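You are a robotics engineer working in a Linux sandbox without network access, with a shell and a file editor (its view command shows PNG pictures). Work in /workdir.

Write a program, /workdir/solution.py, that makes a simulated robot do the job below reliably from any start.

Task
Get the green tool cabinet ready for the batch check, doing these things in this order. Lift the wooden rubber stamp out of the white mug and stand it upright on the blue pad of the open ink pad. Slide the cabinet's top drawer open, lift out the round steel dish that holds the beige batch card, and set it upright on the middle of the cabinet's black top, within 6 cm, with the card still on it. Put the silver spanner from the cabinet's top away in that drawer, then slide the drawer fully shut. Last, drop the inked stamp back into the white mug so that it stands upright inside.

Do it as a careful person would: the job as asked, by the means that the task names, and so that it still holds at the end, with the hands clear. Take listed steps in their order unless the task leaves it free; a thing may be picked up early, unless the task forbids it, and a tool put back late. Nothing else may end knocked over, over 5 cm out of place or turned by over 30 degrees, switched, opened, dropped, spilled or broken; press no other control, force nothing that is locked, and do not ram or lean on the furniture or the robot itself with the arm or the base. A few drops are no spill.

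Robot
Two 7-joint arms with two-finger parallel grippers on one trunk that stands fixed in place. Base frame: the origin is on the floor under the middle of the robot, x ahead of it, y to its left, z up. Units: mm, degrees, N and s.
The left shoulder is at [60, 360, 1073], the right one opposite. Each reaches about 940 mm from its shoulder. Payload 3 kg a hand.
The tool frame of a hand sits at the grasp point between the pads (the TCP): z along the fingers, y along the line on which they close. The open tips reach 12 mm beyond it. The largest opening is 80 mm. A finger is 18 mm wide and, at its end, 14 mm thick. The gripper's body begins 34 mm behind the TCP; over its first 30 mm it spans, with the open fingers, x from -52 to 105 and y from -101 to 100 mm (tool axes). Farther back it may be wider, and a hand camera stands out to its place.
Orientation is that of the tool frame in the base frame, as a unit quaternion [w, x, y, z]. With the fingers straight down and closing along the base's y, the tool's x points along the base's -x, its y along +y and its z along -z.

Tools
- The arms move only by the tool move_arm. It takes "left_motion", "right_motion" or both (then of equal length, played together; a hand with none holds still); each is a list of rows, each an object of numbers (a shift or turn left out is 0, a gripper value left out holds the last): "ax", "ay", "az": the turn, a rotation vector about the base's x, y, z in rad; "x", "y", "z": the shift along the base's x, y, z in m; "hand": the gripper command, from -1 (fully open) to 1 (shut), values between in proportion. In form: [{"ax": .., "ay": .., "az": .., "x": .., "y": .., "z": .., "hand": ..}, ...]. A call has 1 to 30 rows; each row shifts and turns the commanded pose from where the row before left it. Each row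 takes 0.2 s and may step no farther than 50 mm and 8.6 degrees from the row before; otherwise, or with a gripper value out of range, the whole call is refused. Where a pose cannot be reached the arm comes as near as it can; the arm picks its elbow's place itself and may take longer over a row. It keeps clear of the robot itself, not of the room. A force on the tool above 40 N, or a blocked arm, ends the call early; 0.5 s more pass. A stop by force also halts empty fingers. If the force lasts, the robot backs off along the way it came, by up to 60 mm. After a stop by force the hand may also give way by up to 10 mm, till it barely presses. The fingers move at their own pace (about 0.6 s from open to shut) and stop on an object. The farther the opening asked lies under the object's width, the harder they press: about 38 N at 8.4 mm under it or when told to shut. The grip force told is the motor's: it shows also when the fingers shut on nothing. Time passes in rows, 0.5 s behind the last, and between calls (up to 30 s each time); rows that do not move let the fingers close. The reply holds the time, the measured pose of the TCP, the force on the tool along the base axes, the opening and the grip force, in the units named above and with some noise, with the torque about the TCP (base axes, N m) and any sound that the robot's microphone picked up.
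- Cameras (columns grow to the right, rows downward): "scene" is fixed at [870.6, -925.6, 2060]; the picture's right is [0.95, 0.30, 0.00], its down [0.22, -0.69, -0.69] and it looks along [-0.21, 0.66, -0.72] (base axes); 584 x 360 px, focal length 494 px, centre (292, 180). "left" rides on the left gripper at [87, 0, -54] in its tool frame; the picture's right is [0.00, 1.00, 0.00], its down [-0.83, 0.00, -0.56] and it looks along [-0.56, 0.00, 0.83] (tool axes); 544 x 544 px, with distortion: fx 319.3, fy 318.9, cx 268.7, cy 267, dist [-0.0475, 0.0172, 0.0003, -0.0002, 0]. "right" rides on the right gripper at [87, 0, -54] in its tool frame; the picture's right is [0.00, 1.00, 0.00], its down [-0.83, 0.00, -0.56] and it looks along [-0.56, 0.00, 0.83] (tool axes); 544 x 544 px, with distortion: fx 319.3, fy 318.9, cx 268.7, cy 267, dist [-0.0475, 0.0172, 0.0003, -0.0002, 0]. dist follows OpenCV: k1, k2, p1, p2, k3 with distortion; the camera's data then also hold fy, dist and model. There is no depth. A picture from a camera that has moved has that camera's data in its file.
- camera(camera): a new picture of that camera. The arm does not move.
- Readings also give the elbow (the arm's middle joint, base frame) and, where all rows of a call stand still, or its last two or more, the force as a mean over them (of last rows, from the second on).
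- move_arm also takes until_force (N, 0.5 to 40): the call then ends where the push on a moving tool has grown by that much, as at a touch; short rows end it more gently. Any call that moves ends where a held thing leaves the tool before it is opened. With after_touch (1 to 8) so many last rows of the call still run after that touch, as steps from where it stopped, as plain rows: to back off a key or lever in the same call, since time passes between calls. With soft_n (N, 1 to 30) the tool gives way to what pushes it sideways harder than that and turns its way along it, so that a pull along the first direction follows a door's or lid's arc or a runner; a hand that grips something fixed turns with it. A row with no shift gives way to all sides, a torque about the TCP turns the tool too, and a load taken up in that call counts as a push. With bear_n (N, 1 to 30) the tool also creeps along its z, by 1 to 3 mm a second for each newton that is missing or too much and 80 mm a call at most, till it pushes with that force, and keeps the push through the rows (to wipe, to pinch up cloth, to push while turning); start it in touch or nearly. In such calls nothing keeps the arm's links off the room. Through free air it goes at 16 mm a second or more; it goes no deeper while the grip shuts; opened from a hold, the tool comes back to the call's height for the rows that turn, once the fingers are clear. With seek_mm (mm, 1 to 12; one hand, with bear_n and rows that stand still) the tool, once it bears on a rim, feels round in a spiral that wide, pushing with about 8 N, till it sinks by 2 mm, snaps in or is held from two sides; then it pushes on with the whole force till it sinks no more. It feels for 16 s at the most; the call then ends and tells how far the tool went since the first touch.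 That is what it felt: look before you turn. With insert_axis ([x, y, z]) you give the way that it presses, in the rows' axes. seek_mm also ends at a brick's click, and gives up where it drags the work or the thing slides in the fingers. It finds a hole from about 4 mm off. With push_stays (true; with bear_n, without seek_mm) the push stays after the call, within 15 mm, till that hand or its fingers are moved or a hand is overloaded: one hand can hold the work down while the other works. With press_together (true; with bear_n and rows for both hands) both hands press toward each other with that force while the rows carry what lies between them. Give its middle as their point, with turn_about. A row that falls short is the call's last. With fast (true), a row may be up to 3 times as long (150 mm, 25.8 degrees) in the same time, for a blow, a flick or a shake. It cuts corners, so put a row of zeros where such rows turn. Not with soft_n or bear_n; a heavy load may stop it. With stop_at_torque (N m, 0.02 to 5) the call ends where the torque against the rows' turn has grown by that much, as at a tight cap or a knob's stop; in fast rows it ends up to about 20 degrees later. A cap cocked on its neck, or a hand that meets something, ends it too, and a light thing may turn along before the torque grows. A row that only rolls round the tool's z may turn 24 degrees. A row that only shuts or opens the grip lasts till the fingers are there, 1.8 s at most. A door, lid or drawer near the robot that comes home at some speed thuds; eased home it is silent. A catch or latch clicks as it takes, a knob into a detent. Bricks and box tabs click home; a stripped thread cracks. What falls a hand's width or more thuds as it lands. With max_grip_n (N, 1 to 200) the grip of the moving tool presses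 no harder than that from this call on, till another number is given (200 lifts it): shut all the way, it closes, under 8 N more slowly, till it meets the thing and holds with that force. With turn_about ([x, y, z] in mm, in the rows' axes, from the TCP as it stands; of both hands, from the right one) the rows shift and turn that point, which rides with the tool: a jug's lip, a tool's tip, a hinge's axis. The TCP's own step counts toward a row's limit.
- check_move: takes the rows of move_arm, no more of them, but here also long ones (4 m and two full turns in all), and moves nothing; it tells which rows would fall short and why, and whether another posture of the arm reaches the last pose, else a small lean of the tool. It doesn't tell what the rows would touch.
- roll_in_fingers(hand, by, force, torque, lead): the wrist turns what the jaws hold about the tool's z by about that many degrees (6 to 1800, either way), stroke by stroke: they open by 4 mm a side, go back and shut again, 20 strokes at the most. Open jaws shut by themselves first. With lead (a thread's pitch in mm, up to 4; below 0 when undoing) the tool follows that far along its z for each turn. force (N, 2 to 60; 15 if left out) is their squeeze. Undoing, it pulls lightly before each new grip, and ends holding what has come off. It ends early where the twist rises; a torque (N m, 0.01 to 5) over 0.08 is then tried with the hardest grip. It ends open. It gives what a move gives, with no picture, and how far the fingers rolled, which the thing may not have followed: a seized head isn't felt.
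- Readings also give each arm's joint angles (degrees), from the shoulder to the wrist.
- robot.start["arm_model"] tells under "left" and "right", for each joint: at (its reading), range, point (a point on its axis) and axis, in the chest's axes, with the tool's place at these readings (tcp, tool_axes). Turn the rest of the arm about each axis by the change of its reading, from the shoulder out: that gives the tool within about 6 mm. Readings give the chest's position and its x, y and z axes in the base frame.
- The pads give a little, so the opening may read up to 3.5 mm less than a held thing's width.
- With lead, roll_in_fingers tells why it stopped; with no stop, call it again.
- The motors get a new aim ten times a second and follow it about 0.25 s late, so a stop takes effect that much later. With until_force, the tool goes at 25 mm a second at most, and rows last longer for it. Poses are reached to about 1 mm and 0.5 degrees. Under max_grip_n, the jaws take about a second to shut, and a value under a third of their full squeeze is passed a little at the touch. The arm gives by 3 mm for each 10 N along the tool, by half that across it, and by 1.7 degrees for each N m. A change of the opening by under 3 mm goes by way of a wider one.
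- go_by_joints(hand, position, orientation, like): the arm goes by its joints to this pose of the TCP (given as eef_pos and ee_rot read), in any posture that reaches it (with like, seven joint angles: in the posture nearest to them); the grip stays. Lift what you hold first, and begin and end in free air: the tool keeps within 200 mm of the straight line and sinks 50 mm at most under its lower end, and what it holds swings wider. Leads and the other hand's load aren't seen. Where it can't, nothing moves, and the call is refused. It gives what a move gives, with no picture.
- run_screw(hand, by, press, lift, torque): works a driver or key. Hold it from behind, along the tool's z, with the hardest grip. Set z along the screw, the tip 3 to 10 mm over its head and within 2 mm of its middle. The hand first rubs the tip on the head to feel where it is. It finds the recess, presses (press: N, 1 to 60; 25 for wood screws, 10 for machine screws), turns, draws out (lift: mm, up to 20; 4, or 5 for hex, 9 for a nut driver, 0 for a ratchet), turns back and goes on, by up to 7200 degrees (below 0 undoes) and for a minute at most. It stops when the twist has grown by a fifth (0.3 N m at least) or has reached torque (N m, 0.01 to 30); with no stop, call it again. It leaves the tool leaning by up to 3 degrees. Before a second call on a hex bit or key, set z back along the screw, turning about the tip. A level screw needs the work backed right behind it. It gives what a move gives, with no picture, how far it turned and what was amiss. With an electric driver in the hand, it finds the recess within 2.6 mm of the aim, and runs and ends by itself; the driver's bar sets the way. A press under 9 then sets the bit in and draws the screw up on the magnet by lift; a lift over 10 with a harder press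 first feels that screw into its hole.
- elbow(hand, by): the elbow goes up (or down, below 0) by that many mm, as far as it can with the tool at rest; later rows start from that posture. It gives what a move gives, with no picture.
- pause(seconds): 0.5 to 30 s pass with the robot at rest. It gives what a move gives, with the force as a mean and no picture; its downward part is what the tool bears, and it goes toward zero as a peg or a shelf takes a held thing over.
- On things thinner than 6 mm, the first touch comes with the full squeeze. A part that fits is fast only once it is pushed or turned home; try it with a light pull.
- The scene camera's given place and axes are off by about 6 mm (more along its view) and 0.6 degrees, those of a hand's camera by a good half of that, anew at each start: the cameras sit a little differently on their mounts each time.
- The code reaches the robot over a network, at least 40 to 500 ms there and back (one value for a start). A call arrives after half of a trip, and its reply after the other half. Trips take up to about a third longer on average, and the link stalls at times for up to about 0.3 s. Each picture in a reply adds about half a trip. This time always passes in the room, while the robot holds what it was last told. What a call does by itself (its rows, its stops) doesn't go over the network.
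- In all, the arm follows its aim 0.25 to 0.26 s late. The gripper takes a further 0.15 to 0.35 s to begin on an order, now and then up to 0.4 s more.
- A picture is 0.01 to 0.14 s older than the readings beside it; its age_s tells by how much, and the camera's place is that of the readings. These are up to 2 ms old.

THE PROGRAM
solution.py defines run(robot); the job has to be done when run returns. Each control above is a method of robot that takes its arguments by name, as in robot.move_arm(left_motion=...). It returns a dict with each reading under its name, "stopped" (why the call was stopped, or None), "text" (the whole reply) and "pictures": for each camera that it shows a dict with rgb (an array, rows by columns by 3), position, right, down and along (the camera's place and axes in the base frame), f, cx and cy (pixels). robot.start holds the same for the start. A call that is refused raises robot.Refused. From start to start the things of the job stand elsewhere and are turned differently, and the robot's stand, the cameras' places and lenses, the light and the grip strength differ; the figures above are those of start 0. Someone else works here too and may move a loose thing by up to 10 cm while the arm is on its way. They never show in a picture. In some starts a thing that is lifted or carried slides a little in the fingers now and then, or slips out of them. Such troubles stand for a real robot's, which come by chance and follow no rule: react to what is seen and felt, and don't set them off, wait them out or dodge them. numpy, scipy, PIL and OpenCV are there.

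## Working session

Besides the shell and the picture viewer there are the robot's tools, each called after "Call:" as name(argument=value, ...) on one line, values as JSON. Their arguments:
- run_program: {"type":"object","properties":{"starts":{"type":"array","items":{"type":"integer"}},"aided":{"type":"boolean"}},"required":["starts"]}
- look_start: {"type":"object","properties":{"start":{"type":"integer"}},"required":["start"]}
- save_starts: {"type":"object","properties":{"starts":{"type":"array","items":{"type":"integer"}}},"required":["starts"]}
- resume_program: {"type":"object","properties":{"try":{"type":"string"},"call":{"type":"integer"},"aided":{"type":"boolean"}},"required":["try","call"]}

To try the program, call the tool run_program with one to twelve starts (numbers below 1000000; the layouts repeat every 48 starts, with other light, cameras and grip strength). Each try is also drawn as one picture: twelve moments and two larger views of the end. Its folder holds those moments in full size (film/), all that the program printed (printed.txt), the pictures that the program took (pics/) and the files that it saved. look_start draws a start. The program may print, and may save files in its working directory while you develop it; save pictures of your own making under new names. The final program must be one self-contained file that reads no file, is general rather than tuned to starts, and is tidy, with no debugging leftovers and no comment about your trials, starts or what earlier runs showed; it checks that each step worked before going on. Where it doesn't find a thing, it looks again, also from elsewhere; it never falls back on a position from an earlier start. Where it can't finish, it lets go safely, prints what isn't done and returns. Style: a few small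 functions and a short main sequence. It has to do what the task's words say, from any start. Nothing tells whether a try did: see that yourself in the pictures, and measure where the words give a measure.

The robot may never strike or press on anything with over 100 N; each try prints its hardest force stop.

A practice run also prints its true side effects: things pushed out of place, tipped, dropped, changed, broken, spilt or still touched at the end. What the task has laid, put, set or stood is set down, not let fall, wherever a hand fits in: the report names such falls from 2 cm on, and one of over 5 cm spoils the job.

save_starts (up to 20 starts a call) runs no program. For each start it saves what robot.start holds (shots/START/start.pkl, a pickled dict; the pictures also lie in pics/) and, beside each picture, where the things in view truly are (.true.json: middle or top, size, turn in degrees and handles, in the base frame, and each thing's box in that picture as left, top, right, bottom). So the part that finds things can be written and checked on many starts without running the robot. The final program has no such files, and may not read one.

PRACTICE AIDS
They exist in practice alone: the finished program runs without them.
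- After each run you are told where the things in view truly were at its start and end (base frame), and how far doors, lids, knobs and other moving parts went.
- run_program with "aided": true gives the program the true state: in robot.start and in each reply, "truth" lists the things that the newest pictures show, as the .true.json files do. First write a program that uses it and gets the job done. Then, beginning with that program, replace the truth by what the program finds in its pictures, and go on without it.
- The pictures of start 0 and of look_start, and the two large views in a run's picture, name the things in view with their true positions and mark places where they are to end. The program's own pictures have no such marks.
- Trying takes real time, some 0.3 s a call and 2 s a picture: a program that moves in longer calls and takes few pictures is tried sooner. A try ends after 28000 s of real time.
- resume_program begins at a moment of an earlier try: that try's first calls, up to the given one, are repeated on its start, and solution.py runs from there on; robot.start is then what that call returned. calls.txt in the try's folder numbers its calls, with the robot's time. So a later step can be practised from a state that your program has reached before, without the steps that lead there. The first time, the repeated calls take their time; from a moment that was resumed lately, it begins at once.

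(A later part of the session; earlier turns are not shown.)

```bash
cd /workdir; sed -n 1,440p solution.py
```

```text
"""Get the tool cabinet ready for the batch check.

Lengths are in mm, angles in degrees.  Poses are 4 x 4 matrices in the cabinet's frame: the origin
is on the floor under the middle of the top, x points to the wall, y to the left and z up.  A
thing's own origin is the middle of its foot.
"""
from collections import namedtuple
from itertools import islice, product

import cv2
import numpy as np
from scipy.optimize import minimize
from scipy.spatial.transform import Rotation

# The cabinet
TOP, RIM, RAIL, FLOOR = 960, 972, 931, 852      # heights: mat, its rim, the top's underside, drawer floor
MAT = np.array([220, 330])                      # half sizes of the black mat
FACE, WALL = -230, 238                          # x of the cabinet's front and of the wall behind it
LIP, PULL, PULL_TOP = -262, 916, 928            # the pull: x of its lip when shut, its middle and top height
INSIDE_FRONT, INSIDE_SIDE = -210, 300
AJAR, TRAVEL = 170, 365                         # how far the drawer is drawn by its pull, and in all

# The things
KNOB, MUG_FLOOR, MUG_HEIGHT, PAD_HEIGHT, CARD_HEIGHT = 62, 4, 80, 14, 14


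class Failed(Exception):
    """A step that can't be finished."""


# ------------------------------------------------------------------------------------- geometry

def at(x=0, y=0, z=0, yaw=0):
    pose = turn("z", yaw)
    pose[:3, 3] = x, y, z
    return pose


def turn(axis, angle):
    pose = np.eye(4)
    pose[:3, :3] = Rotation.from_euler(axis, angle, degrees=True).as_matrix()
    return pose


def hand_down(azimuth=0, lean=0, roll=0):
    """Fingers down, leaning toward the azimuth; at roll 0 the camera is on the low, near side."""
    return turn("z", azimuth) @ turn("y", 180 - lean) @ turn("z", roll)


def shifted(poses, by):
    poses = np.array(poses)
    poses[..., :3, 3] += by
    return poses


def raised(pose, height):
    return shifted(pose, [0, 0, height - pose[2, 3]])


def placed(poses, points):
    """Points given in the frame of each pose, in the outer frame."""
    return np.asarray(points, float) @ np.swapaxes(poses[..., :3, :3], -1, -2) + poses[..., None, :3, 3]


def yaw_of(pose):
    return np.degrees(np.arctan2(pose[1, 0], pose[0, 0]))


def gap(a, b):
    return np.linalg.norm(a[:3, 3] - b[:3, 3])


def change(a, b):
    """How far apart two poses of a small thing are, its turn included."""
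    return gap(a, b) + 25 * np.linalg.norm(a[:3, :3] - b[:3, :3])


def unit(v):
    return v / np.linalg.norm(v, axis=-1, keepdims=True)


def grid(*axes):
    return np.array(list(product(*axes)), float)


def ring(radius, z=0, count=16):
    a = np.arange(count) * 2 * np.pi / count
    return np.c_[radius * np.cos(a), radius * np.sin(a), np.full(count, z)]


def box(x0, x1, y0, y1, z0, z1):
    return (x0 + x1) / 2, (y0 + y1) / 2, (z0 + z1) / 2, (x1 - x0) / 2, (y1 - y0) / 2, (z1 - z0) / 2, 0


def cylinder(centre, radius, z0, z1):
    return centre[0], centre[1], (z0 + z1) / 2, 0, 0, (z1 - z0) / 2, radius


def clearance(points, solids):
    """Distance of each set of points (..., n, 3) from the nearest solid; below 0 inside one."""
    x, y, z = np.ascontiguousarray(np.moveaxis(points, -1, 0), np.float32)
    least = np.full(points.shape[:-2], np.inf)
    for cx, cy, cz, hx, hy, hz, radius in np.array(solids, np.float32):
        dx, dy, dz = abs(x - cx) - hx, abs(y - cy) - hy, abs(z - cz) - hz
        side = np.sqrt(dx.clip(0) ** 2 + dy.clip(0) ** 2) + np.maximum(dx, dy).clip(None, 0) - radius
        distance = np.sqrt(side.clip(0) ** 2 + dz.clip(0) ** 2) + np.maximum(side, dz).clip(None, 0)
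        least = np.minimum(least, distance.min(-1))
    return least


# --------------------------------------------------------------------------------------- seeing
# A shape is a table of points on a thing's edges: x, y, z, the outward normal, the colour on the
# inner side, and whether the point counts only while it lies on the silhouette.

DARK, BRIGHT, GREY, BLUE, WOOD, CARD = range(6)
FINGER_TIPS = 0.22                              # the slope of the ray under which the fingers hide a hand's view


def colour_maps(rgb, mat):
    """How much each pixel is of each colour, judged against the colour of the black mat."""
    def above(value, limit, blur):
        return ((value - limit) / blur + 0.5).clip(0, 1)

    r, g, b = np.moveaxis(np.log((rgb + 4) / (mat + 4)), -1, 0)
    light, green = np.exp((r + g + b) / 3), above(g - (r + b) / 2, 0.15, 0.14)
    wood = above(r - g, 0.18, 0.1) * above(r - b, 0.4, 0.24)
    card = above(r - b, 0.17, 0.14) * above(light, 2, 1) * (1 - wood) * (1 - green)
    plain = 1 - np.max([green, above(b - r, 0.2, 0.2), wood], 0)
    return np.float32([plain * above(-light, -1.9, 1), plain * (1 - card) * above(light, 2, 1.4),
                       plain * above(-abs(light - 1.8), -0.6, 0.4), above(b - r, 0.55, 0.5) * (1 - green),
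                       wood * above(g - r, -0.72, 0.1), card])


def edge(points, normals, colour, smooth=0, apart=0):
    points, normals = np.broadcast_arrays(np.array(points, float), unit(np.array(normals, float)))
    return np.c_[points, normals, np.tile([colour, smooth, apart], (len(points), 1))]


def rectangle(half_x, half_y, z, colour, step):
    xs, ys = (np.linspace(-half, half, 4 * round(half / step) + 1)[1::2] for half in (half_x, half_y))
    return np.vstack([edge(grid(xs, [s * half_y], [z]), [0, s, 0], colour) for s in (-1, 1)]
                     + [edge(grid([s * half_x], ys, [z]), [s, 0, 0], colour) for s in (-1, 1)])


def circle(radius, z, colour, count, outward=1, x=0):
    return edge(ring(radius, z, count) + [x, 0, 0], ring(outward, 0, count), colour)


def turned(profile, colour, count):
    """A surface turned on a lathe, through points (radius, height) from the bottom up."""
    slopes = np.gradient(np.array(profile, float), axis=0)
    return np.vstack([edge(ring(radius, z, count), ring(up, -out, count), colour, 1)
                      for (radius, z), (out, up) in zip(profile, slopes)])


def block(half, z, colour):
    """The twelve rounded edges of a block."""
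    edges = []
    for axis, a, b, angle in product(range(3), (-1, 1), (-1, 1), np.radians([15, 45, 75])):
        normal, (long, wide, high) = np.array([0, a * np.cos(angle), b * np.sin(angle)]), np.roll(half, -axis)
        points = grid(np.linspace(-long, long, round(long / 3) + 1)[1:-1], [a * (wide - 2)], [b * (high - 2)])
        edges.append(edge(np.roll(points + 2 * normal, axis, 1) + [0, 0, z], np.roll(normal, axis), colour, 1))
    return np.vstack(edges)


def mug_shape():
    handle = []
    for angle in np.radians(range(-60, 61, 15)):
        out = np.array([np.cos(angle), 0, np.sin(angle)])
        normals = ring(1, count=12)[:, :2] @ [out, [0, 1, 0]]
        handle.append(edge([45, 0, 48] + out * [28, 0, 24] + normals * [3, 6.5, 3], normals, BRIGHT, 1))
    wall = turned([(35, 0), (39, 1), (41.5, 4), (42.5, 10), (42.5, 25), (42.5, 40), (42.5, 55)], BRIGHT, 36)
    return np.vstack([circle(40.8, 79, BRIGHT, 54), wall, *handle])


def spanner_shape():
    shaft = [edge([[x, s * (7.6 + x / 70), 3.5] for x in range(-54, 55, 9)], [0, s, 0], BRIGHT) for s in (-1, 1)]
    return np.vstack([*shaft, circle(15.5, 3, BRIGHT, 12, x=73)[[2, 3, 4, 8, 9, 10]], edge([[68, 0, 3]], [1, 0, 0], BRIGHT),
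                      circle(11.5, 7, BRIGHT, 10, x=-76)[2:9], circle(6.5, 8, BRIGHT, 4, -1, x=-76)])


def edgewise_shape():
    """The spanner standing on its edge."""
    normals = ring(1, count=24)[1::2, [2, 0, 1]]
    section = 2 * normals + [0, 0, 4.5] * np.sign(normals)
    return np.vstack([edge(section + [x, 0, 13], normals, BRIGHT, 1) for x in range(-81, 82, 9)])


def dish_shape():
    card = rectangle(63.7, 38.3, CARD_HEIGHT, CARD, 6)
    return np.vstack([card[np.hypot(card[:, 0], card[:, 1]) > 54], circle(55.3, 35, DARK, 36, -1)])


BASE = np.array([30, 14.6, 8.1])                # half sizes of the stamp's block
STAMP_HANDLE = [(7.3, 17), (7, 26), (6.4, 35), (10, 45), (14.2, 54), (15.7, 61), (14.2, 67), (10.5, 71.5), (6, 74), (1, 75)]
STAMP_PARTS = [np.vstack([grid(*[(-half, half) for half in BASE - 3 + extra]) for extra in 3 * np.eye(3)]) + [0, 0, 9.5],
               *[np.vstack([ring(*point) for point in part]) for part in (STAMP_HANDLE[:3], STAMP_HANDLE[2:])]]


def stamp_shape():
    return np.vstack([block(BASE, 9.5, WOOD), turned(STAMP_HANDLE[1:], WOOD, 18)])


def pad_shape():
    return np.vstack([rectangle(50.5, 31.5, 0, BLUE, 8), *[edge(grid(range(-36, 37, 18), [0], [-4]), [0, -1, 0], GREY, apart=y) for y in (58, 82)]])


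def rim_shape(eye):
    """Where the mat ends, seen from a point: the near parts of the rim hide a strip of it."""
    shape = rectangle(*MAT, TOP, DARK, 25)
    shape[((eye - shape[:, :3]) * shape[:, 3:6]).sum(1) > 0, 2] = RIM - 3
    return shape


# For each thing: its shape; a colour that shows within some mm of its axis at some height; the step
# between the turns tried; the least match; and the ways it can rest.
Looks = namedtuple("Looks", "shape colour spread height step least rests")
LOOKS = {"dish": Looks(dish_shape(), CARD, 42, CARD_HEIGHT, 10, 0.3, [at()]),
         "mug": Looks(mug_shape(), BRIGHT, 24, 45, 20, 0.35, [at()]),
         "pad": Looks(pad_shape(), BLUE, 30, 0, 10, 0.35, [at(z=PAD_HEIGHT)]),
         "spanner": Looks(spanner_shape(), BRIGHT, 0, 4, 6, 0.48, [at()]),
         "stamp": Looks(stamp_shape(), WOOD, 0, KNOB, 15, 0.5,
                        [at(), at(z=16) @ turn("x", 89), at(z=35.4) @ turn("y", 108)])}
EDGEWISE = LOOKS["spanner"]._replace(shape=edgewise_shape(), height=13)
FINGER_EDGES = np.vstack([edge([*grid([7.7], [s * 49.8], range(-1, 12, 2)), *grid(range(-7, 6, 2), [s * 49], [-4.5])],
                               [0, s, 0], DARK) for s in (-1, 1)])


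def climb(score, pose, steps, pivot=0):
    """The best pose near a given one, and its score.  The steps say what may change: shifts along x and y,
    a turn about z, a shift along z, turns about x and y; the turns are about a point on the pose's z axis."""
    centre = (pose @ [0, 0, pivot, 1])[:3]

    def changed(by):
        by, spin = np.r_[by, np.zeros(6 - len(by))], np.eye(4)
        spin[:3, :3] = Rotation.from_rotvec(np.radians(by[[4, 5, 2]])).as_matrix()
        return shifted(spin @ shifted(pose, -centre), centre + by[[0, 1, 3]])

    simplex = np.vstack([np.zeros(len(steps)), np.diag(steps)])
    found = minimize(lambda by: -score(changed(by)[None])[0], simplex[0], method="Nelder-Mead",
                     options=dict(initial_simplex=simplex, xatol=0.1, fatol=1e-3, maxfev=80 * len(steps)))
    return changed(found.x), -found.fun


def camera_pose(picture):
    return np.vstack([np.column_stack([picture[key] for key in ("right", "down", "along", "position")]), [0, 0, 0, 1]])


class View:
    """A picture freed of distortion and sorted into colours, and the pose of its camera."""

    def __init__(self, picture, pose):
        self.pose = pose
        self.lens = np.array([[picture["f"], 0, picture["cx"]], [0, picture.get("fy", picture["f"]), picture["cy"]], [0, 0, 1]])
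        self.rgb = cv2.GaussianBlur(np.float32(cv2.undistort(picture["rgb"], self.lens, picture.get("dist"))), (0, 0), 0.6)
        rows, columns = np.indices(self.rgb.shape[:2])
        self.rays = np.float32(np.dstack([columns, rows, np.ones_like(rows)]) @ np.linalg.inv(self.lens).T)
        self.clear = self.rays[..., 1] < (FINGER_TIPS if "dist" in picture else 1)

    def balance(self, where=True):
        """Take the darker of the colourless pixels in some part of the picture for the mat's black."""
        logs = np.log(self.rgb + 4)
        grey = (np.ptp(logs, axis=2) < 0.35) & (logs[..., 1] - logs[..., 0] < 0.1)
        grey &= where if (grey & where).sum() > 3000 else True
        grey &= logs.mean(2) < np.percentile(logs.mean(2)[grey], 10) + 0.5
        self.maps = colour_maps(self.rgb, np.median(self.rgb[grey], 0))

    def ground(self, height):
        """For each pixel, x and y of what it shows if that lies at this height."""
        rays = np.moveaxis(self.rays @ self.pose[:3, :3].T, -1, 0)
        return self.pose[:2, 3, None, None] + rays[:2] * (height - self.pose[2, 3]) / rays[2].clip(None, -1e-3)

    def share(self, points):
        """The share of the points that lie in the clear part of the picture."""
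        x, y, depth = placed(np.linalg.inv(self.pose), points).T
        return np.mean((abs(x) < 0.84 * depth) & (y > -0.84 * depth) & (y < FINGER_TIPS * depth))

    def cover(self, pose, *parts):
        """The pixels that some convex parts of a thing take up."""
        canvas = np.zeros(self.clear.shape, np.uint8)
        for points in parts:
            seen = placed(np.linalg.inv(self.pose) @ pose, points) @ self.lens.T
            cv2.fillConvexPoly(canvas, cv2.convexHull(np.int32(8 * seen[:, :2] / seen[:, 2:].clip(20))), 1, shift=3)
        return canvas.view(bool)

    def stamp_matcher(self, near, visible):
        """A function that tells for poses of the stamp how well its silhouette fills the wood in the picture;
        covering white, which may be its label, costs less than covering anything else."""
        wood = self.maps[WOOD] * visible
        label = cv2.morphologyEx(self.maps[[WOOD, BRIGHT, CARD]].max(0), cv2.MORPH_CLOSE, np.ones((5, 5))) * visible - wood
        total = wood[self.cover(near, grid((-60, 60), (-60, 60), (-25, 100)))].sum() + 30
        gain = 2 * wood - visible + 0.7 * label
        return lambda poses: np.array([gain[self.cover(pose, *STAMP_PARTS)].sum() / total for pose in poses])

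    def matcher(self, shape, width, near, visible):
        """A function that tells for many poses how well the shape's edges lie on those in the picture."""
        pixel = max(np.linalg.norm(near - self.pose[:3, 3]), 60) / self.lens[0, 0]
        width, height = max(width, 1.1 * pixel), len(self.clear)
        colours, layer = np.unique(shape[:, 6].astype(int), return_inverse=True)
        sheet = np.float32(np.vstack([np.where(visible, cv2.GaussianBlur(self.maps[colour], (0, 0), width / pixel), np.nan)
                                      for colour in colours]))
        points, normals, smooth = np.float32(shape[:, :3]), np.float32(shape[:, 3:6]), np.float32(shape[:, 7])
        probes = np.float32(np.c_[np.vstack([points + s * (width + shape[:, 8:]) * normals for s in (-1, 1)]), np.ones(2 * len(shape))])

        def match(poses):
            seen = np.linalg.inv(self.pose) @ poses
            u, v, depth = np.moveaxis(np.float32(self.lens @ seen[:, :3]) @ probes.T, 1, 0)
            u, v = u / depth.clip(1), v / depth.clip(1)
            u[(v < 0) | (v > height - 1)] = -9
            values = cv2.remap(sheet, u, v + np.float32(np.tile(layer * height, 2)), cv2.INTER_LINEAR, borderValue=np.nan)
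            contrast = np.nan_to_num(values[:, :len(shape)] - values[:, len(shape):])
            eye = np.float32(np.linalg.inv(seen)[:, :3, 3])
            facing = (eye @ normals.T - (points * normals).sum(1)) / np.linalg.norm(eye - points.mean(0), axis=1)[:, None]
            weights = np.exp(-smooth * (facing / 0.22) ** 2)
            return (weights * contrast).sum(1) / weights.sum(1) / 0.68
        return lambda poses: np.concatenate([match(poses[first:first + 500]) for first in range(0, len(poses), 500)])

    def search(self, looks, rest, visible, region, hint):
        """The best pose, with its match, of a thing that rests in a given way somewhere in a region."""
        key = (rest @ [0, 0, looks.height, 1])[:3]
        x, y = self.ground(key[2])
        hits = visible & region(x, y) & (self.maps[looks.colour] > 0.5)
        if hits.sum() < 20:
            return None, 0
        around = grid(*[range(-looks.spread, looks.spread + 1, 6)] * 2) @ [1, 1j]
        spots = np.unique(np.unique(6 * np.round((x[hits] + 1j * y[hits]) / 6))[:, None] + around[abs(around) <= looks.spread])
        turns = np.array([at(yaw=yaw) @ shifted(rest, -key * [1, 1, 0]) for yaw in range(0, 360, looks.step)])
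        spots = np.c_[spots.real, spots.imag, np.zeros(len(spots))]
        rough = self.matcher(looks.shape, 4, np.median(spots, 0) + [0, 0, key[2]], visible)
        scores = np.array([rough(shifted(np.tile(pose, (len(spots), 1, 1)), spots)) for pose in turns])
        best = scores.max(1)
        peaks = np.argsort(-best * (best >= np.maximum(np.roll(best, 1), np.roll(best, -1))))[:3]
        seeds = [shifted(turns[i], spots[scores[i].argmax()]) for i in peaks]
        seeds += [hint] if hint is not None and np.allclose(hint[2], rest[2], atol=0.5) else []
        fine = self.matcher(looks.shape, 1.3, seeds[0][:3, 3], visible)
        fits = [climb(fine, climb(rough, seed, [3, 3, 5], looks.height)[0], [1.5, 1.5, 2], looks.height) for seed in seeds]
        if looks.colour == WOOD:
            fits = [(pose, self.stamp_matcher(pose, visible)([pose])[0]) for pose, _ in fits]
        return max(((pose, (score + likeness(pose, hint)) * region(*(pose @ [0, 0, looks.height, 1])[:2]))
                    for pose, score in fits), key=lambda fit: fit[1])

    def search_stamp(self, wood, support):
        """The best pose, with its match, of a stamp that rests anyhow, its lowest point at about some height."""
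        x, y = (np.median(values[wood]) for values in self.ground(support + 25))
        seeds = np.array([at(x, y, support + 25, yaw) @ turn(axis, tilt) @ at(z=-30)
                          for yaw, axis, tilt in product(range(0, 360, 30), "xy", (15, 50, 80, 105))])
        match = self.stamp_matcher(at(x, y, support - 10), self.clear)

        def score_of(poses):
            return match(poses) - ((placed(poses, np.vstack(STAMP_PARTS))[..., 2].min(1) - support) / 45) ** 2

        fits = [climb(score_of, seeds[i], [4, 4, 12, 4, 12, 12], 30) for i in np.argsort(-match(seeds))[:4]]
        return climb(score_of, max(fits, key=lambda fit: fit[1])[0], [2, 2, 5, 2, 5, 5], 30)


def likeness(pose, hint):
    """The credit that a fit gets for agreeing with where the thing was last."""
    return 0 if hint is None else 0.04 * (gap(pose, hint) < 15) + 0.02 * (gap(pose, hint) < 110) * (pose * hint)[:3, :3].sum()


def camera_mount(start, hand):
    """How a hand's camera really sits, told by where its picture shows the open fingers."""
    picture = start["pictures"][hand]
    view, tool = View(picture, np.eye(4)), np.linalg.inv(camera_pose(picture)) @ tool_pose(start, hand)
    view.maps = -np.log(view.rgb.mean(2) + 4)[None]
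    match = view.matcher(FINGER_EDGES, 0.7, tool[:3, 3], True)
    shifts = np.array([at(*by) for by in grid(range(-9, 10), range(-9, 10), range(-14, 15, 2))])
    shift = shifts[match(shifts @ tool).argmax()]
    return np.linalg.inv(climb(lambda poses: match(poses @ tool), shift, [0.5, 0.5, 0.3, 1])[0])


def fit_cabinet(views, pose, widths):
    for width in widths:
        matches = [view.matcher(rim_shape((np.linalg.inv(pose) @ view.pose)[:3, 3]), width, pose[:3, 3] + [0, 0, TOP], view.clear)
                   for view in views]
        pose, score = climb(lambda poses: sum(match(poses) for match in matches), pose, [width, width, width / 5])
    return pose, score


class Eyes:
    """Finds the cabinet, and with the hands' cameras the things on and in it."""

    def __init__(self, robot, room):
        self.robot, self.room = robot, room
        self.mounts = {"scene": np.eye(4), **{hand: camera_mount(robot.start, hand) for hand in ("left", "right")}}
        views = [self.base_view(camera, picture) for camera, picture in robot.start["pictures"].items()]
        poses = np.array([at(x, y, 0, yaw) for x, y, yaw in grid(range(450, 1101, 25), range(-700, 701, 25), range(-75, 76, 5))])
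        scores = sum(view.matcher(rectangle(*MAT, TOP + 6, DARK, 60), 20, [800, 0, TOP], view.clear)(poses) for view in views)
        self.cabinet = fit_cabinet(views, poses[scores.argmax()], (20, 10))[0]

    def base_view(self, camera, picture):
        view = View(picture, camera_pose(picture) @ self.mounts[camera])
        view.balance()
        return view

    def picture(self, hand):
        return self.robot.camera(camera=hand)["pictures"][hand]

    def align(self, hand):
        """Fit the cabinet closely to a hand's view of its top; False if that shows too little of it."""
        pose, score = fit_cabinet([self.base_view(hand, self.picture(hand))], self.cabinet, (15, 5, 2))
        if score > 0.5:
            self.cabinet = pose
        return score > 0.5

    def view(self, hand):
        picture = self.picture(hand)
        view = View(picture, np.linalg.inv(self.cabinet) @ camera_pose(picture) @ self.mounts[hand])
        view.balance(on_mat(*view.ground(TOP)) & view.clear)
        return view

    def places(self, view, name, things):
        """Where to search for a thing: how it may rest, what of the picture shows that, the region, a weight."""
        out, visible = self.room.drawer, view.clear.copy()
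        if name != "stamp":
            visible &= cv2.dilate(view.maps[WOOD], np.ones((9, 9))) < 0.5
            for other in {"dish", "mug"} & set(things) - {name}:
                visible &= ~view.cover(things[other], LOOKS[other].shape[:, :3])
        elif "mug" in things:
            mouth = view.cover(things["mug"], ring(41, MUG_HEIGHT))
            yield at(z=TOP + MUG_FLOOR), visible & mouth, over(things["mug"], 15, 15), 1.15
            visible &= ~mouth
        for rest in LOOKS[name].rests:
            if name == "stamp" and "pad" in things:
                yield shifted(rest, [0, 0, TOP + PAD_HEIGHT]), visible, over(things["pad"], 58, 40), 1
                yield shifted(rest, [0, 0, TOP]), visible, lambda x, y: on_mat(x, y) & ~over(things["pad"], 68, 50)(x, y), 1
            else:
                yield shifted(rest, [0, 0, TOP]), visible, on_mat, 1
        if out > 50 and name in ("dish", "spanner"):
            x, y = view.ground(PULL_TOP)
            opening = (x > INSIDE_FRONT - out) & (abs(y) < INSIDE_SIDE) & (np.maximum(x, view.ground(RIM)[0]) < FACE)
            yield at(z=FLOOR), visible & opening, lambda x, y: abs(y) < INSIDE_SIDE, 1

    def odd_rests(self, view):
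        """Fits, with their weights, of a stamp that leans on something or is caught on the mug."""
        wood = (view.maps[WOOD] > 0.5) & view.clear & over(at(), *MAT + 25)(*view.ground(TOP + 25))
        mug = self.room.things.get("mug", at(2000))
        if (wood & ~view.cover(mug, ring(44, MUG_HEIGHT))).sum() < 0.25 * wood.sum() + 100:
            return []
        fits = [view.search_stamp(wood, support) for support in (TOP, TOP + MUG_HEIGHT - 30, TOP + MUG_HEIGHT)]
```

```bash
cd /workdir; sed -n 441,900p solution.py
```

```text
        return [(pose, score, 0.95 - gap(pose, view.pose) / 5000) for pose, score in fits
                if pose is fits[0][0] or gap(pose, mug @ at(z=70)) < 65]

    def survey(self, view, *wanted, **held):
        """Note the poses of the wanted things, and of any other that has moved; returns the names of those seen."""
        things, seen = self.room.things, set()
        for name in (name for name in LOOKS if name not in held):
            guises = [(LOOKS[name], 1)] + [(EDGEWISE, 0.7)] * (name == "spanner" and name in wanted)
            fits = [(*view.search(looks, *place, things.get(name)), weight * trust)
                    for *place, weight in self.places(view, name, {**things, **held}) for looks, trust in guises]
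            if name == "stamp" and name in wanted and max(score * weight for _, score, weight in fits) < 0.9:
                fits += self.odd_rests(view)
            pose, score, weight = max(fits, key=lambda fit: fit[1] * fit[2])
            if name == "stamp" and score > 0 and pose[2, 3] == TOP + MUG_FLOOR:
                pose = at(*pose[:3, 3])                 # only the round knob shows in the mug
            score *= score > 0 and weight * view.share(placed(pose, LOOKS[name].shape[:, :3])) ** 2
            if score > LOOKS[name].least + 0.1 * (name not in wanted):
                seen.add(name)
                if name in wanted or name not in things or gap(pose, things[name]) > 12:
                    things[name] = pose
        return seen

    def stamp_in_hand(self, view, expected):
        """The pose of the held stamp, which may have turned or tilted in the fingers."""
        match, knob = view.stamp_matcher(expected, np.ones_like(view.clear)), expected @ [0, 0, KNOB, 1]

        def score_of(poses):
            moved, tilted = (poses @ [0, 0, KNOB, 1] - knob) / 60, poses[:, :, 2] - expected[:, 2]
            return match(poses) - (moved ** 2 + 0.6 * tilted ** 2).sum(1) + 0.015 * (poses[:, :, 0] @ expected[:, 0] - 1)

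        seeds = [climb(score_of, expected @ at(yaw=yaw), [2, 2, 15, 2, 8, 8], KNOB) for yaw in (0, -45, 45, 90)]
        pose, score = climb(score_of, max(seeds, key=lambda seed: seed[1])[0], [1, 1, 4, 1, 2, 2], KNOB)
        return pose if score > 0.5 else expected


def over(pose, half_x, half_y):
    """A test for whether points lie over a rectangle."""
    (a, b, _, x0), (c, d, _, y0) = pose[:2]
    return lambda x, y: (abs(a * (x - x0) + c * (y - y0)) < half_x) & (abs(b * (x - x0) + d * (y - y0)) < half_y)


on_mat = over(at(), *MAT)

# ----------------------------------------------------------------------------------------- arms

HAND = np.vstack([
    grid([-19, 19], np.linspace(-100, 100, 9), [-34]), grid([-26, 26], np.linspace(-100, 100, 5), [-65, -95]),
    grid([-52], [-15, 15], [-45, -83]), grid([72, 109], [-15, 15], [-49, -83]), [[45, 0, -76]],
    ring(45, -105, 8), ring(60, -135, 8), ring(48, -170, 8)])
STRETCH = 719                                   # shoulder to wrist with the elbow straight
HIGH = 1220                                     # above this height the hands travel freely


def fingers(opening):
    """Points on the outside of the two fingers."""
    profile = (0, 11), (7, 11), (14.5, 11), (0, 2), (14.5, 2), (0, -6), (14.5, -6), (20, -16), (0, -26), (26, -26)
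    return np.array([[x, side * (opening / 2 + y), z] for x, side, (y, z) in product((-9, 0, 9), (-1, 1), profile)])


class Arm:
    """One arm, moved by poses in the cabinet's frame."""

    def __init__(self, robot, name, cabinet):
        self.robot, self.name, self.side = robot, name, 1 if name == "left" else -1
        self.reply, self.parked = robot.start, False
        self.cabinet, self.aim = np.eye(4), tool_pose(robot.start, name)
        self.refer_to(cabinet)

    def refer_to(self, cabinet):
        self.cabinet, self.aim = cabinet, np.linalg.inv(cabinet) @ self.cabinet @ self.aim
        self.shoulder = placed(np.linalg.inv(cabinet), [[60, 360 * self.side, 1073]])[0]

    def read(self, what):
        return self.reply[f"{self.name}_{what}"]

    def pose(self):
        return np.linalg.inv(self.cabinet) @ tool_pose(self.reply, self.name)

    def wrist(self, poses):
        """For tool poses: the wrist's place, the reach to spare, and the angle of the last joint."""
        x, z = poses[..., :3, 0], poses[..., :3, 2]
        out = poses[..., :3, 3] - 207 * z - self.shoulder
        across = unit(out - (out * z).sum(-1, keepdims=True) * z)
        out = out - 88 * across
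        roll = np.degrees(np.arctan2(-(x * np.cross(z, across)).sum(-1), -(x * across).sum(-1)))
        return self.shoulder + out, STRETCH - np.linalg.norm(out, axis=-1), (225 - self.side * roll) % 360 - 225

    def slack(self, poses):
        """How far (mm or degrees) the poses are from the limits of the arm."""
        _, spare, roll = self.wrist(poses)
        return np.minimum.reduce([spare, STRETCH - spare - 300, 110 - roll, roll + 200])

    def body(self, poses):
        """Points on the outside of the hand, the wrist and the forearm."""
        wrist = self.wrist(poses)[0]
        back = unit(self.shoulder - wrist)
        aside = unit(np.cross(back, [0, 0, 1]))
        under = [wrist + a * back + b * aside - [0, 0, 58] for a in (0, 70, 140) for b in (-80, -27, 27, 80)]
        return np.concatenate([placed(poses, HAND), np.stack(under, -2)], -2)

    def within_reach(self, pose):
        """The pose, drawn toward the shoulder as far as the reach asks."""
        while self.wrist(pose)[1] < 4:
            pose = shifted(pose, 2 * unit((self.shoulder - pose[:3, 3]) * [1, 1, 0]))
        return pose

    def rows(self, poses, steps, swing=8):
        rows, last = [], self.aim
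        for pose, step in zip(poses, np.broadcast_to(steps, len(poses))):
            shift = pose[:3, 3] - last[:3, 3]
            spin = Rotation.from_matrix(pose[:3, :3] @ last[:3, :3].T).as_rotvec()
            count = int(max(np.linalg.norm(shift) / step, np.degrees(np.linalg.norm(spin)) / swing)) + 1
            values = np.r_[self.cabinet[:3, :3] @ shift / 1000, self.cabinet[:3, :3] @ spin] / count
            rows += [dict(zip(("x", "y", "z", "ax", "ay", "az"), values.tolist()))] * count
            last = pose
        return rows

    def can_move(self, *poses):
        rows = self.rows(poses, 1000, swing=170)
        return "fall short" not in self.robot.check_move(**{self.name + "_motion": rows})["text"]

    def move(self, *poses, step=45, **options):
        """Go through the poses in straight lines; False if the arm stopped or fell short."""
        rows, self.parked = self.rows(poses, step), False
        for first in range(0, len(rows), 30):
            self.reply = self.robot.move_arm(**{self.name + "_motion": rows[first:first + 30]}, **options)
            if self.reply["stopped"] or "out of reach" in self.reply["text"]:
                self.aim = self.pose()
                return False
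        self.aim = poses[-1]
        return True

    def ease_to(self, pose, force, *via):
        """Go the last bit slowly, making up for the arm's own error; returns the way left at a touch."""
        way, self.aim = [self.aim, *via], self.pose()
        way.append(shifted(pose, (way[-1] - pose)[:3, 3] * 20 / max(gap(way[-1], pose), 20)))
        self.move(*way, pose, step=[6] * len(way) + [3], until_force=force)
        return gap(self.pose(), pose)

    def grip(self, opening):
        """Set the fingers; returns the width of what they hold."""
        for _ in range(3):
            self.reply = self.robot.move_arm(**{self.name + "_motion": [{"hand": 1 - opening / 40}]})
            if not self.reply["stopped"]:
                break
            self.aim = self.pose()
            self.move(shifted(self.aim, [0, 0, 1]))
        return self.holds()

    def straddle(self, pose, opening):
        """Ease the open fingers round a thing; if their backs brush against something, narrow them and go on."""
        left = self.ease_to(pose, 4)
        if 2.5 < left < 12:
            self.grip(opening - 5)
            left = self.ease_to(pose, 4)
        return left < 4.5

    def holds(self):
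        return self.read("opening") if self.read("finger_force") > 8 else 0

    def in_the_open(self, pose):
        """The pose, kept well off the wall and within reach."""
        return self.within_reach(shifted(pose, [min(WALL - 160 - pose[0, 3], 0), 0, 0]))

    def off_the_wall(self, pose):
        """The pose, moved as far as it takes to keep the wrist off the wall and within reach."""
        return self.within_reach(shifted(pose, [min(WALL - 30 - self.body(pose)[:, 0].max(), 0), 0, 0]))

    def rise(self):
        if self.aim[2, 3] < HIGH - 1:
            self.move(self.in_the_open(raised(self.aim, HIGH)))

    def fly(self, pose):
        """Take the empty hand to a high pose, and the arm to its plain elbow-up posture."""
        self.rise()
        pose = self.in_the_open(pose)
        ends = np.array([self.aim[:3, 3], pose[:3, 3]]) - self.shoulder
        swing = unit(unit(ends).sum(0)) * np.linalg.norm(ends, axis=1).mean() + self.shoulder
        if swing[0] > WALL - 130 and gap(self.aim, pose) > 200:     # in one swing it would come near the wall
            self.fly(shifted(pose, (ends[0] - ends[1]) / 2))
        wrist, _, roll = self.wrist(pose)
        out = self.cabinet[:3, :3] @ (wrist - self.shoulder)
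        goal = self.cabinet @ pose
        try:
            self.reply = self.robot.go_by_joints(
                hand=self.name, position=goal[:3, 3].tolist(),
                orientation=np.roll(Rotation.from_matrix(goal[:3, :3]).as_quat(), 1).tolist(),
                like=[float(-self.side * np.degrees(np.arctan2(out[1], out[0]))), 20, 0, 80, 0, 80, float(roll)])
        except self.robot.Refused:
            return self.can_move(pose) and self.move(pose)
        self.aim, self.parked = self.pose() if self.reply["stopped"] else pose, False
        return not self.reply["stopped"]

    def lookout(self, target, azimuth):
        """A high pose from which the camera, facing about that way, has a point in the middle of its clear view."""
        spot = self.in_the_open(at(*target[:2], 1370, azimuth) @ at(-230) @ hand_down())[:3, 3]
        x, y, z = target - spot
        lean = np.clip(np.degrees(np.arctan2(np.hypot(x, y) + 87, 54 - z)) - 26, 0, 40)
        return at(*spot) @ hand_down(np.degrees(np.arctan2(y, x)), lean)

    def glide(self, goal, via):
        """Take the hand by way of a point to a pose, turning it the way round that the wrist allows."""
        start, spin = self.aim, Rotation.from_matrix((goal @ np.linalg.inv(self.aim))[:3, :3])
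        twist = (np.degrees(2 * np.arctan2(*spin.as_quat()[2:])) + 180) % 360 - 180
        swing = (Rotation.from_euler("z", -twist, degrees=True) * spin).as_rotvec()
        paths = []
        for angle in (twist, twist - 360 * np.sign(twist)):
            times = np.linspace(0, 1, 3 + 2 * int(max(abs(angle), 60 * np.linalg.norm(swing)) / 48))
            path = np.array([at(yaw=angle * t) for t in times])
            path[:, :3, :3] = path[:, :3, :3] @ Rotation.from_rotvec(times[:, None] * swing).as_matrix() @ start[:3, :3]
            path[:, :3, 3] = np.transpose([np.interp(times, (0, 0.5, 1), xs) for xs in zip(start[:3, 3], via, goal[:3, 3])])
            paths.append(path)
        path = min(paths, key=lambda poses: abs(np.diff(self.wrist(poses)[2])).sum())
        keep = self.in_the_open if abs(twist) + 60 * np.linalg.norm(swing) > 30 else self.within_reach
        return self.move(*map(keep, path[1:-1]), goal, step=30)

    def park(self):
        if not self.parked:
            azimuth = 25 * self.side - yaw_of(self.cabinet)
            self.parked = self.fly(at(*self.shoulder[:2], 1350, azimuth) @ at(480) @ hand_down())


def tool_pose(reply, hand):
    """A hand's measured pose in the base frame."""
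    pose = at(*reply[hand + "_eef_pos"])
    pose[:3, :3] = Rotation.from_quat(np.roll(reply[hand + "_ee_rot"], -1)).as_matrix()
    return pose


# ------------------------------------------------------------------------------------- planning

class Kind:
    """How a thing is handled: its grips with their costs, its outline, and the fingers' settings."""

    def __init__(self, grips, outline, opening, width, sag, carry, hub=0):
        self.grips = np.array([grip for grip, _ in grips])
        self.costs = np.array([cost for _, cost in grips], float)
        self.outline, self.opening, self.width = outline, opening, width
        self.sag = sag                                  # how far it may hang lower than thought
        self.carry, self.hub = carry, hub               # the height at which a point on its axis is carried


def tip_depth(lean):
    """How far the lowest corner of a leaning finger lies under the grasp point."""
    return 11 * np.cos(np.radians(lean)) + 9 * np.sin(np.radians(lean))


STAMP_OUTLINE = np.vstack([grid([-31, 0, 31], [-16, 16], [3, 19]), ring(16, KNOB, 4), [[0, 0, 78]]])
KINDS = {
    "stamp": Kind([(at(z=KNOB) @ hand_down(azimuth, lean) @ at(-min(lean / 5, 6), 0, -6.5, roll),
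                    0.25 * lean + 2 * (roll and lean > 30))
                   for azimuth, lean, roll in grid(range(0, 360, 15), range(0, 57, 8), (0, 180))],
                  STAMP_OUTLINE, opening=38, width=(24, 33), sag=14, carry=1116, hub=KNOB),
    "fallen stamp": Kind([(at(z=KNOB - 1) @ hand_down(azimuth + side, lean) @ at(0, 0, -5, roll + skew), (abs(side) + abs(skew)) / 4)
                          for azimuth, side, lean, roll, skew
                          in grid(range(0, 360, 90), (0, -13, 13), range(45, 136, 15), (0, 180), (0, -27, 27))],
                         STAMP_OUTLINE, opening=39, width=(24, 34), sag=14, carry=1116, hub=KNOB),
    "dish": Kind([(at(yaw=angle) @ at(y=48, z=17) @ turn("x", -16) @ at(z=tip_depth(lean))
                   @ hand_down(azimuth, lean, roll), 0.2 * lean)
                  for angle, azimuth, lean, roll in grid(range(0, 360, 15), (0, 180), (0, 15, 30, 42), (0, 180))
                  if lean or not azimuth],
                 np.vstack([ring(55, 35), ring(45, 3), grid([-64, 0, 64], [-38, 38], [CARD_HEIGHT])]),
                 opening=24, width=(0.5, 8), sag=26, carry=1070),
    "spanner": Kind([(at(x=along, z=2 + tip_depth(lean)) @ hand_down(azimuth, lean, roll), 0.2 * abs(along) + 0.4 * lean)
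                     for along, azimuth, lean, roll in grid(range(-48, 37, 12), (0, 180), (0, 12, 25), (0, 180))
                     if lean or not azimuth],
                    grid(np.linspace(-87, 87, 7), [-13, 13], [4]), opening=26, width=(2, 16), sag=22, carry=1070)}
# What the things take up: upright cylinders by the middle of their top and their radius; for the stamp, balls.
BULK = {"mug": [(0, 0, 80, 44), (62, 0, 72, 14)], "dish": [(0, 0, 35, 56), (0, 0, 15, 74)],
        "stamp": [(x, 0, 10, 16) for x in (-18, 0, 18)] + [(0, 0, 30, 8), (0, 0, 45, 11), (0, 0, KNOB, 16)],
        "pad": [(x, y, z, 42) for x in (-22, 22) for y, z in ((0, 2), (72, -7))],
        "spanner": [(x, 0, 7, 8.5) for x in range(-54, 55, 12)] + [(-76, 0, 9, 12), (73, 0, 9, 16)]}
POKES = np.array([at(z=2 + tip_depth(lean)) @ hand_down(azimuth, lean, roll)
                  for azimuth, lean, roll in grid(range(0, 360, 30), (0, 45), (0, 180)) if lean or not roll])
TIGHT, AMPLE = -3, 22                           # the least room that may still do, and more than enough


class Room:
    """What is known of the cabinet: where the things are and how far the drawer is out."""

    def __init__(self):
        self.things, self.drawer = {}, 0.0

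    def kind(self, name):
        return KINDS["fallen stamp" if name == "stamp" and not upright(self.things[name]) else name]

    def rest(self, name):
        """The way in which a thing rests now."""
        return min(all_rests(name), key=lambda rest: np.linalg.norm(rest[2, :3] - self.things[name][2, :3]))

    def in_mug(self, poses):
        off = poses[..., :3, 3] - self.things["mug"][:3, 3]
        return (np.linalg.norm(off[..., :2], axis=-1) < 25) & (off[..., 2] < MUG_HEIGHT - 15)

    def surfaces(self):
        return [box(FACE, -FACE, -340, 340, RAIL, TOP), box(LIP - self.drawer, -FACE, -313, 313, 0, FLOOR),
                box(WALL, 2000, -3000, 3000, 0, 3000)]

    def edges(self):
        """The mat's rim and the drawer's walls."""
        solids = [box(LIP - self.drawer, INSIDE_FRONT - self.drawer, -313, 313, 800, PULL_TOP)]
        for s in (-1, 1):
            solids += [box(*sorted([s * MAT[0], -s * FACE]), -340, 340, RAIL, RIM),
                       box(FACE, -FACE, *sorted([s * MAT[1], s * 340]), RAIL, RIM),
                       box(INSIDE_FRONT - self.drawer, 0, *sorted([s * INSIDE_SIDE, s * 320]), 800, PULL_TOP)]
        return solids

    def bulk(self, but=()):
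        """The things, as upright cylinders."""
        tops = [(placed(pose, [point])[0] + [0, 0, radius * (name == "stamp")], radius)
                for name, pose in self.things.items() if name not in but for *point, radius in BULK[name]]
        return [cylinder(top, radius, (FLOOR if top[2] < RAIL else TOP) - 20, top[2]) for top, radius in tops]

    def obstacles(self, but=()):
        return self.edges() + self.bulk(but)

    def slide(self, to):
        """Note that the drawer, with what lies in it, has moved."""
        for name, pose in self.things.items():
            if pose[2, 3] < RAIL:
                self.things[name] = shifted(pose, [self.drawer - to, 0, 0])
        self.drawer = to

    def ways(self, name, poses):
        """For each pose of a thing, the shifts that take it out from under the top or out of the mug and up to
        its carrying height; the stamp rises away from a near edge."""
        kind, ways = self.kind(name), np.zeros((len(poses), 4, 3))
        under = placed(poses, kind.outline)[..., 0].max(-1) - FACE + 10
        ways[:, 2:, 0] = -np.where(poses[:, 2, 3] < RAIL, under.clip(0), 0)[:, None]
        ways[:, 1:3, 2] = 24
        if name == "stamp":
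            ways[:, 2, 2] += 62 * self.in_mug(poses)
            inward = poses[:, :3, 3].clip([-110, -200, 0], [WALL, 200, HIGH]) - poses[:, :3, 3]
            room = clearance(poses[:, None, :3, 3] + inward[:, None] * [[0.5], [1]], self.bulk(["stamp", "pad"]))
            ways[:, 3] = inward * (room[:, None] > 60)
        ways[:, 3, 2] = np.maximum(kind.carry - poses[:, 2, 3] - kind.hub * poses[:, 2, 2], ways[:, 2, 2])
        return ways

    def ease(self, arm, name, poses, grips):
        """The least room (to the arm's limits and to the obstacles) with the thing at each of the
        poses in each of the grips, on the whole way up from there; below -100 where that can't work."""
        if len(poses) > 1 and len(poses) * len(grips) > 2000:
            return np.vstack([self.ease(arm, name, half, grips) for half in np.array_split(poses, 2)])
        ways = self.ways(name, poses)
        ways = np.concatenate([ways, ways[:, 2:].mean(1, keepdims=True)], 1)
        tools = shifted(np.repeat((poses[:, None] @ grips)[:, :, None], 5, 2), ways[:, None])
        inside = np.broadcast_to(self.in_mug(poses)[:, None] & (name == "stamp"), tools.shape[:2])
        lean = np.degrees(np.arccos(-tools[:, :, 0, 2, 2].clip(-1, 1)))
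        ease = np.minimum(arm.slack(tools[:, :, :3]).min(-1), np.where(inside, 30 - 0.56 * lean, 2 * (70 - lean))).clip(None, AMPLE)
        good = ease > TIGHT
        tools = tools[good]
        body = clearance(arm.body(tools), self.obstacles([name]) + self.surfaces()).min(-1)
        tips = placed(tools[:, :3], fingers(self.kind(name).opening))
        room = np.where(inside[good], AMPLE, clearance(tips, self.obstacles([name])).min(-1))
        room = np.minimum(2 * room + 3, 12 * clearance(tips[:, 0], self.surfaces()) + 8)
        ease[good] = np.minimum.reduce([ease[good], body, np.maximum(room, room / 5)])
        return ease - 30 * (ease <= 0) - 100 * (ease <= TIGHT)

    def roomy(self, arms, name):
        return any(self.ease(arm, name, self.things[name][None], self.kind(name).grips).max() > 9 for arm in arms)

    def best_goals(self, arm, name, grips, goals):
        """For each grip: the worth of the best of the goals, and that goal."""
        poses, costs = goals
        worth = self.ease(arm, name, poses, grips) - costs[:, None]
        return worth.max(0), poses[worth.argmax(0)]

    def plan(self, arms, name, goals, missed):
        """The worth, arm and grip of the best way to take a thing to one of the goals; grips near
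        poses of the hand that have missed it are worth less."""
        kind, plans = self.kind(name), []
        costs = kind.costs + [sum(20 * (change(self.things[name] @ grip, miss) < 20) for miss in missed) for grip in kind.grips]
        for arm in arms:
            take = self.ease(arm, name, self.things[name][None], kind.grips)[0]
            good = np.flatnonzero(take > -100)
            if len(good):
                put = self.best_goals(arm, name, kind.grips[good], goals)[0]
                worth = np.minimum(take[good], put) + 0.2 * (take[good] + put) - costs[good]
                plans.append((worth.max(), arm, kind.grips[good[worth.argmax()]]))
        return max(plans, key=lambda plan: plan[0], default=(-np.inf, None, None))

    def free(self, name, poses, costs, margin):
        """Those of the poses at which the thing touches nothing; a tight place costs more."""
        room = clearance(placed(poses, KINDS[name].outline), self.obstacles([name]))
        if room.max() <= 3:
            raise Failed(f"there is no room for the {name}")
        return poses[room > 3], (costs + (margin - room).clip(0))[room > 3]

    def anywhere(self, arms, name, rests):
        """Roomy places on the top, handy for both arms, with the thing resting in one of the given ways."""
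        spots = grid(range(-120, 121, 30), range(-210, 211, 30), [TOP + 5])
        room = clearance(spots[:, None], self.obstacles([name]))
        reach = np.sort([np.linalg.norm(spots - arm.shoulder, axis=1) for arm in arms], 0)
        order = np.argsort(0.7 * reach[1] + 0.3 * reach[0] - 2.5 * room.clip(None, 130) + 1000 * (room < 45))
        chosen = []
        for spot in spots[order]:
            if len(chosen) < 6 and all(np.linalg.norm(spot - other) > 50 for other in chosen):
                chosen.append(spot)
        poses = np.array([at(x, y, TOP, yaw) @ rest for x, y, _ in chosen for yaw in range(0, 360, 30) for rest in rests])
        return self.free(name, poses, np.zeros(len(poses)), 20)

    def spare(self, arms, name):
        """Places for setting a thing down anyhow, if possible upright."""
        poses, costs = self.anywhere(arms, name, all_rests(name))
        return poses, costs + 10 * (poses[:, 2, 2] < 0.9)

    def standing(self, arms):
        """Places for standing the stamp up; from a slight tilt it settles by itself."""
        tilts = [at()] + [at(z=10) @ turn("y", angle) for angle in (-18, 18)] + [at(z=2) @ turn("x", angle) for angle in (-9, 9)]
        poses, costs = self.anywhere(arms, "stamp", tilts)
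        return poses, costs + 3 * (poses[:, 2, 2] < 0.999)

    def on_pad(self):
        shifts = grid((-11, 0, 11), (-6, 0, 6), (-8, 0, 8, 172, 180, 188))
        off = abs(shifts[:, 0]) * 0.5 + abs(shifts[:, 1]) + abs((shifts[:, 2] + 90) % 180 - 90) * 0.7
        return np.array([self.things["pad"] @ at(x, y, 0, yaw) for x, y, yaw in shifts])[off < 12], off[off < 12]

    def stamp_on_pad(self):
        stamp = np.linalg.inv(self.things["pad"]) @ self.things["stamp"]
        return upright(stamp) and (abs(placed(stamp, STAMP_OUTLINE)[:, :2]) < [52, 33]).all()

    def stamp_in_mug(self):
        stamp = self.things["stamp"]
        return upright(stamp) and self.in_mug(stamp) and stamp[2, 3] < TOP + 20

    def into_mug(self):
        return np.array([at(*self.things["mug"][:2, 3], TOP + MUG_FLOOR, yaw) for yaw in range(0, 360, 15)]), np.zeros(24)

    def on_middle(self):
        spots = np.vstack([[[0, 0, 0]], ring(20, count=6), ring(40, count=8)])
        poses = np.array([at(x, y, TOP, yaw) for x, y, _ in spots for yaw in range(0, 360, 20)])
        return self.free("dish", poses, 0.25 * np.hypot(poses[:, 0, 3], poses[:, 1, 3]), 15)

    def into_drawer(self, name="spanner", heights=(0, 15, 40)):
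        """Places in the open part of the drawer; where the hand doesn't fit in, a little over its floor."""
        middle = (INSIDE_FRONT - self.drawer + FACE) / 2
        spots = grid((-45, 0), (-160, -80, 0, 80, 160), heights, range(0, 360, 30))
        poses = np.array([at(middle + x, y, FLOOR + z, yaw) for x, y, z, yaw in spots])
        clear = placed(poses, KINDS[name].outline)[..., 0].max(1) < FACE - 10
        return self.free(name, poses[clear], abs(spots[clear, :3]) @ [0.05, 0.01, 0.7], 12)

    def hooks(self):
        """Ways to draw the dish out from under the top with shut fingers: their first poses, costs, and the stroke."""
        x, y, z = self.things["dish"][:3, 3]
        starts = np.array([at(x - 34, y, FLOOR + tip + tip_depth(lean)) @ hand_down(0, lean, roll)
                           for tip, lean, roll in grid((19, 25), (0, 15, 30, 45), (0, 180))])
        return [(starts, 0, np.array([-stroke, 0, 0])) for stroke in (80, 60, 45, 30) if z < RAIL and x - stroke > FACE - 95]

    def nudges(self, arms, name):
        """Likewise for pushing the spanner or the fallen stamp; those that leave it handiest come first."""
        pose, kind, others, nudges = self.things[name], self.kind(name), self.obstacles([name]), []
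        points, surface = np.array(BULK[name])[:, :3], FLOOR if pose[2, 3] < RAIL else TOP
        for way, aside in grid(range(0, 360, 30), (0, -0.6, 0.6)):
            frame = at(*placed(pose, points).mean(0)[:2], surface, yaw_of(pose) + way)
            x, y, _ = placed(np.linalg.inv(frame) @ pose, points).T
            after = frame @ at(55 - 50 * abs(aside), yaw=-45 * aside) @ np.linalg.inv(frame) @ pose
            line = aside * (abs(y).max() + 14)
            if clearance(placed(after, points), others) < 14 or (abs(aside) and abs(line) < 20):
                continue
            starts = np.array([frame @ at(x[abs(y - line).argsort()[:2]].min() - back, line) @ POKES for back in range(6, 56, 2)])
```

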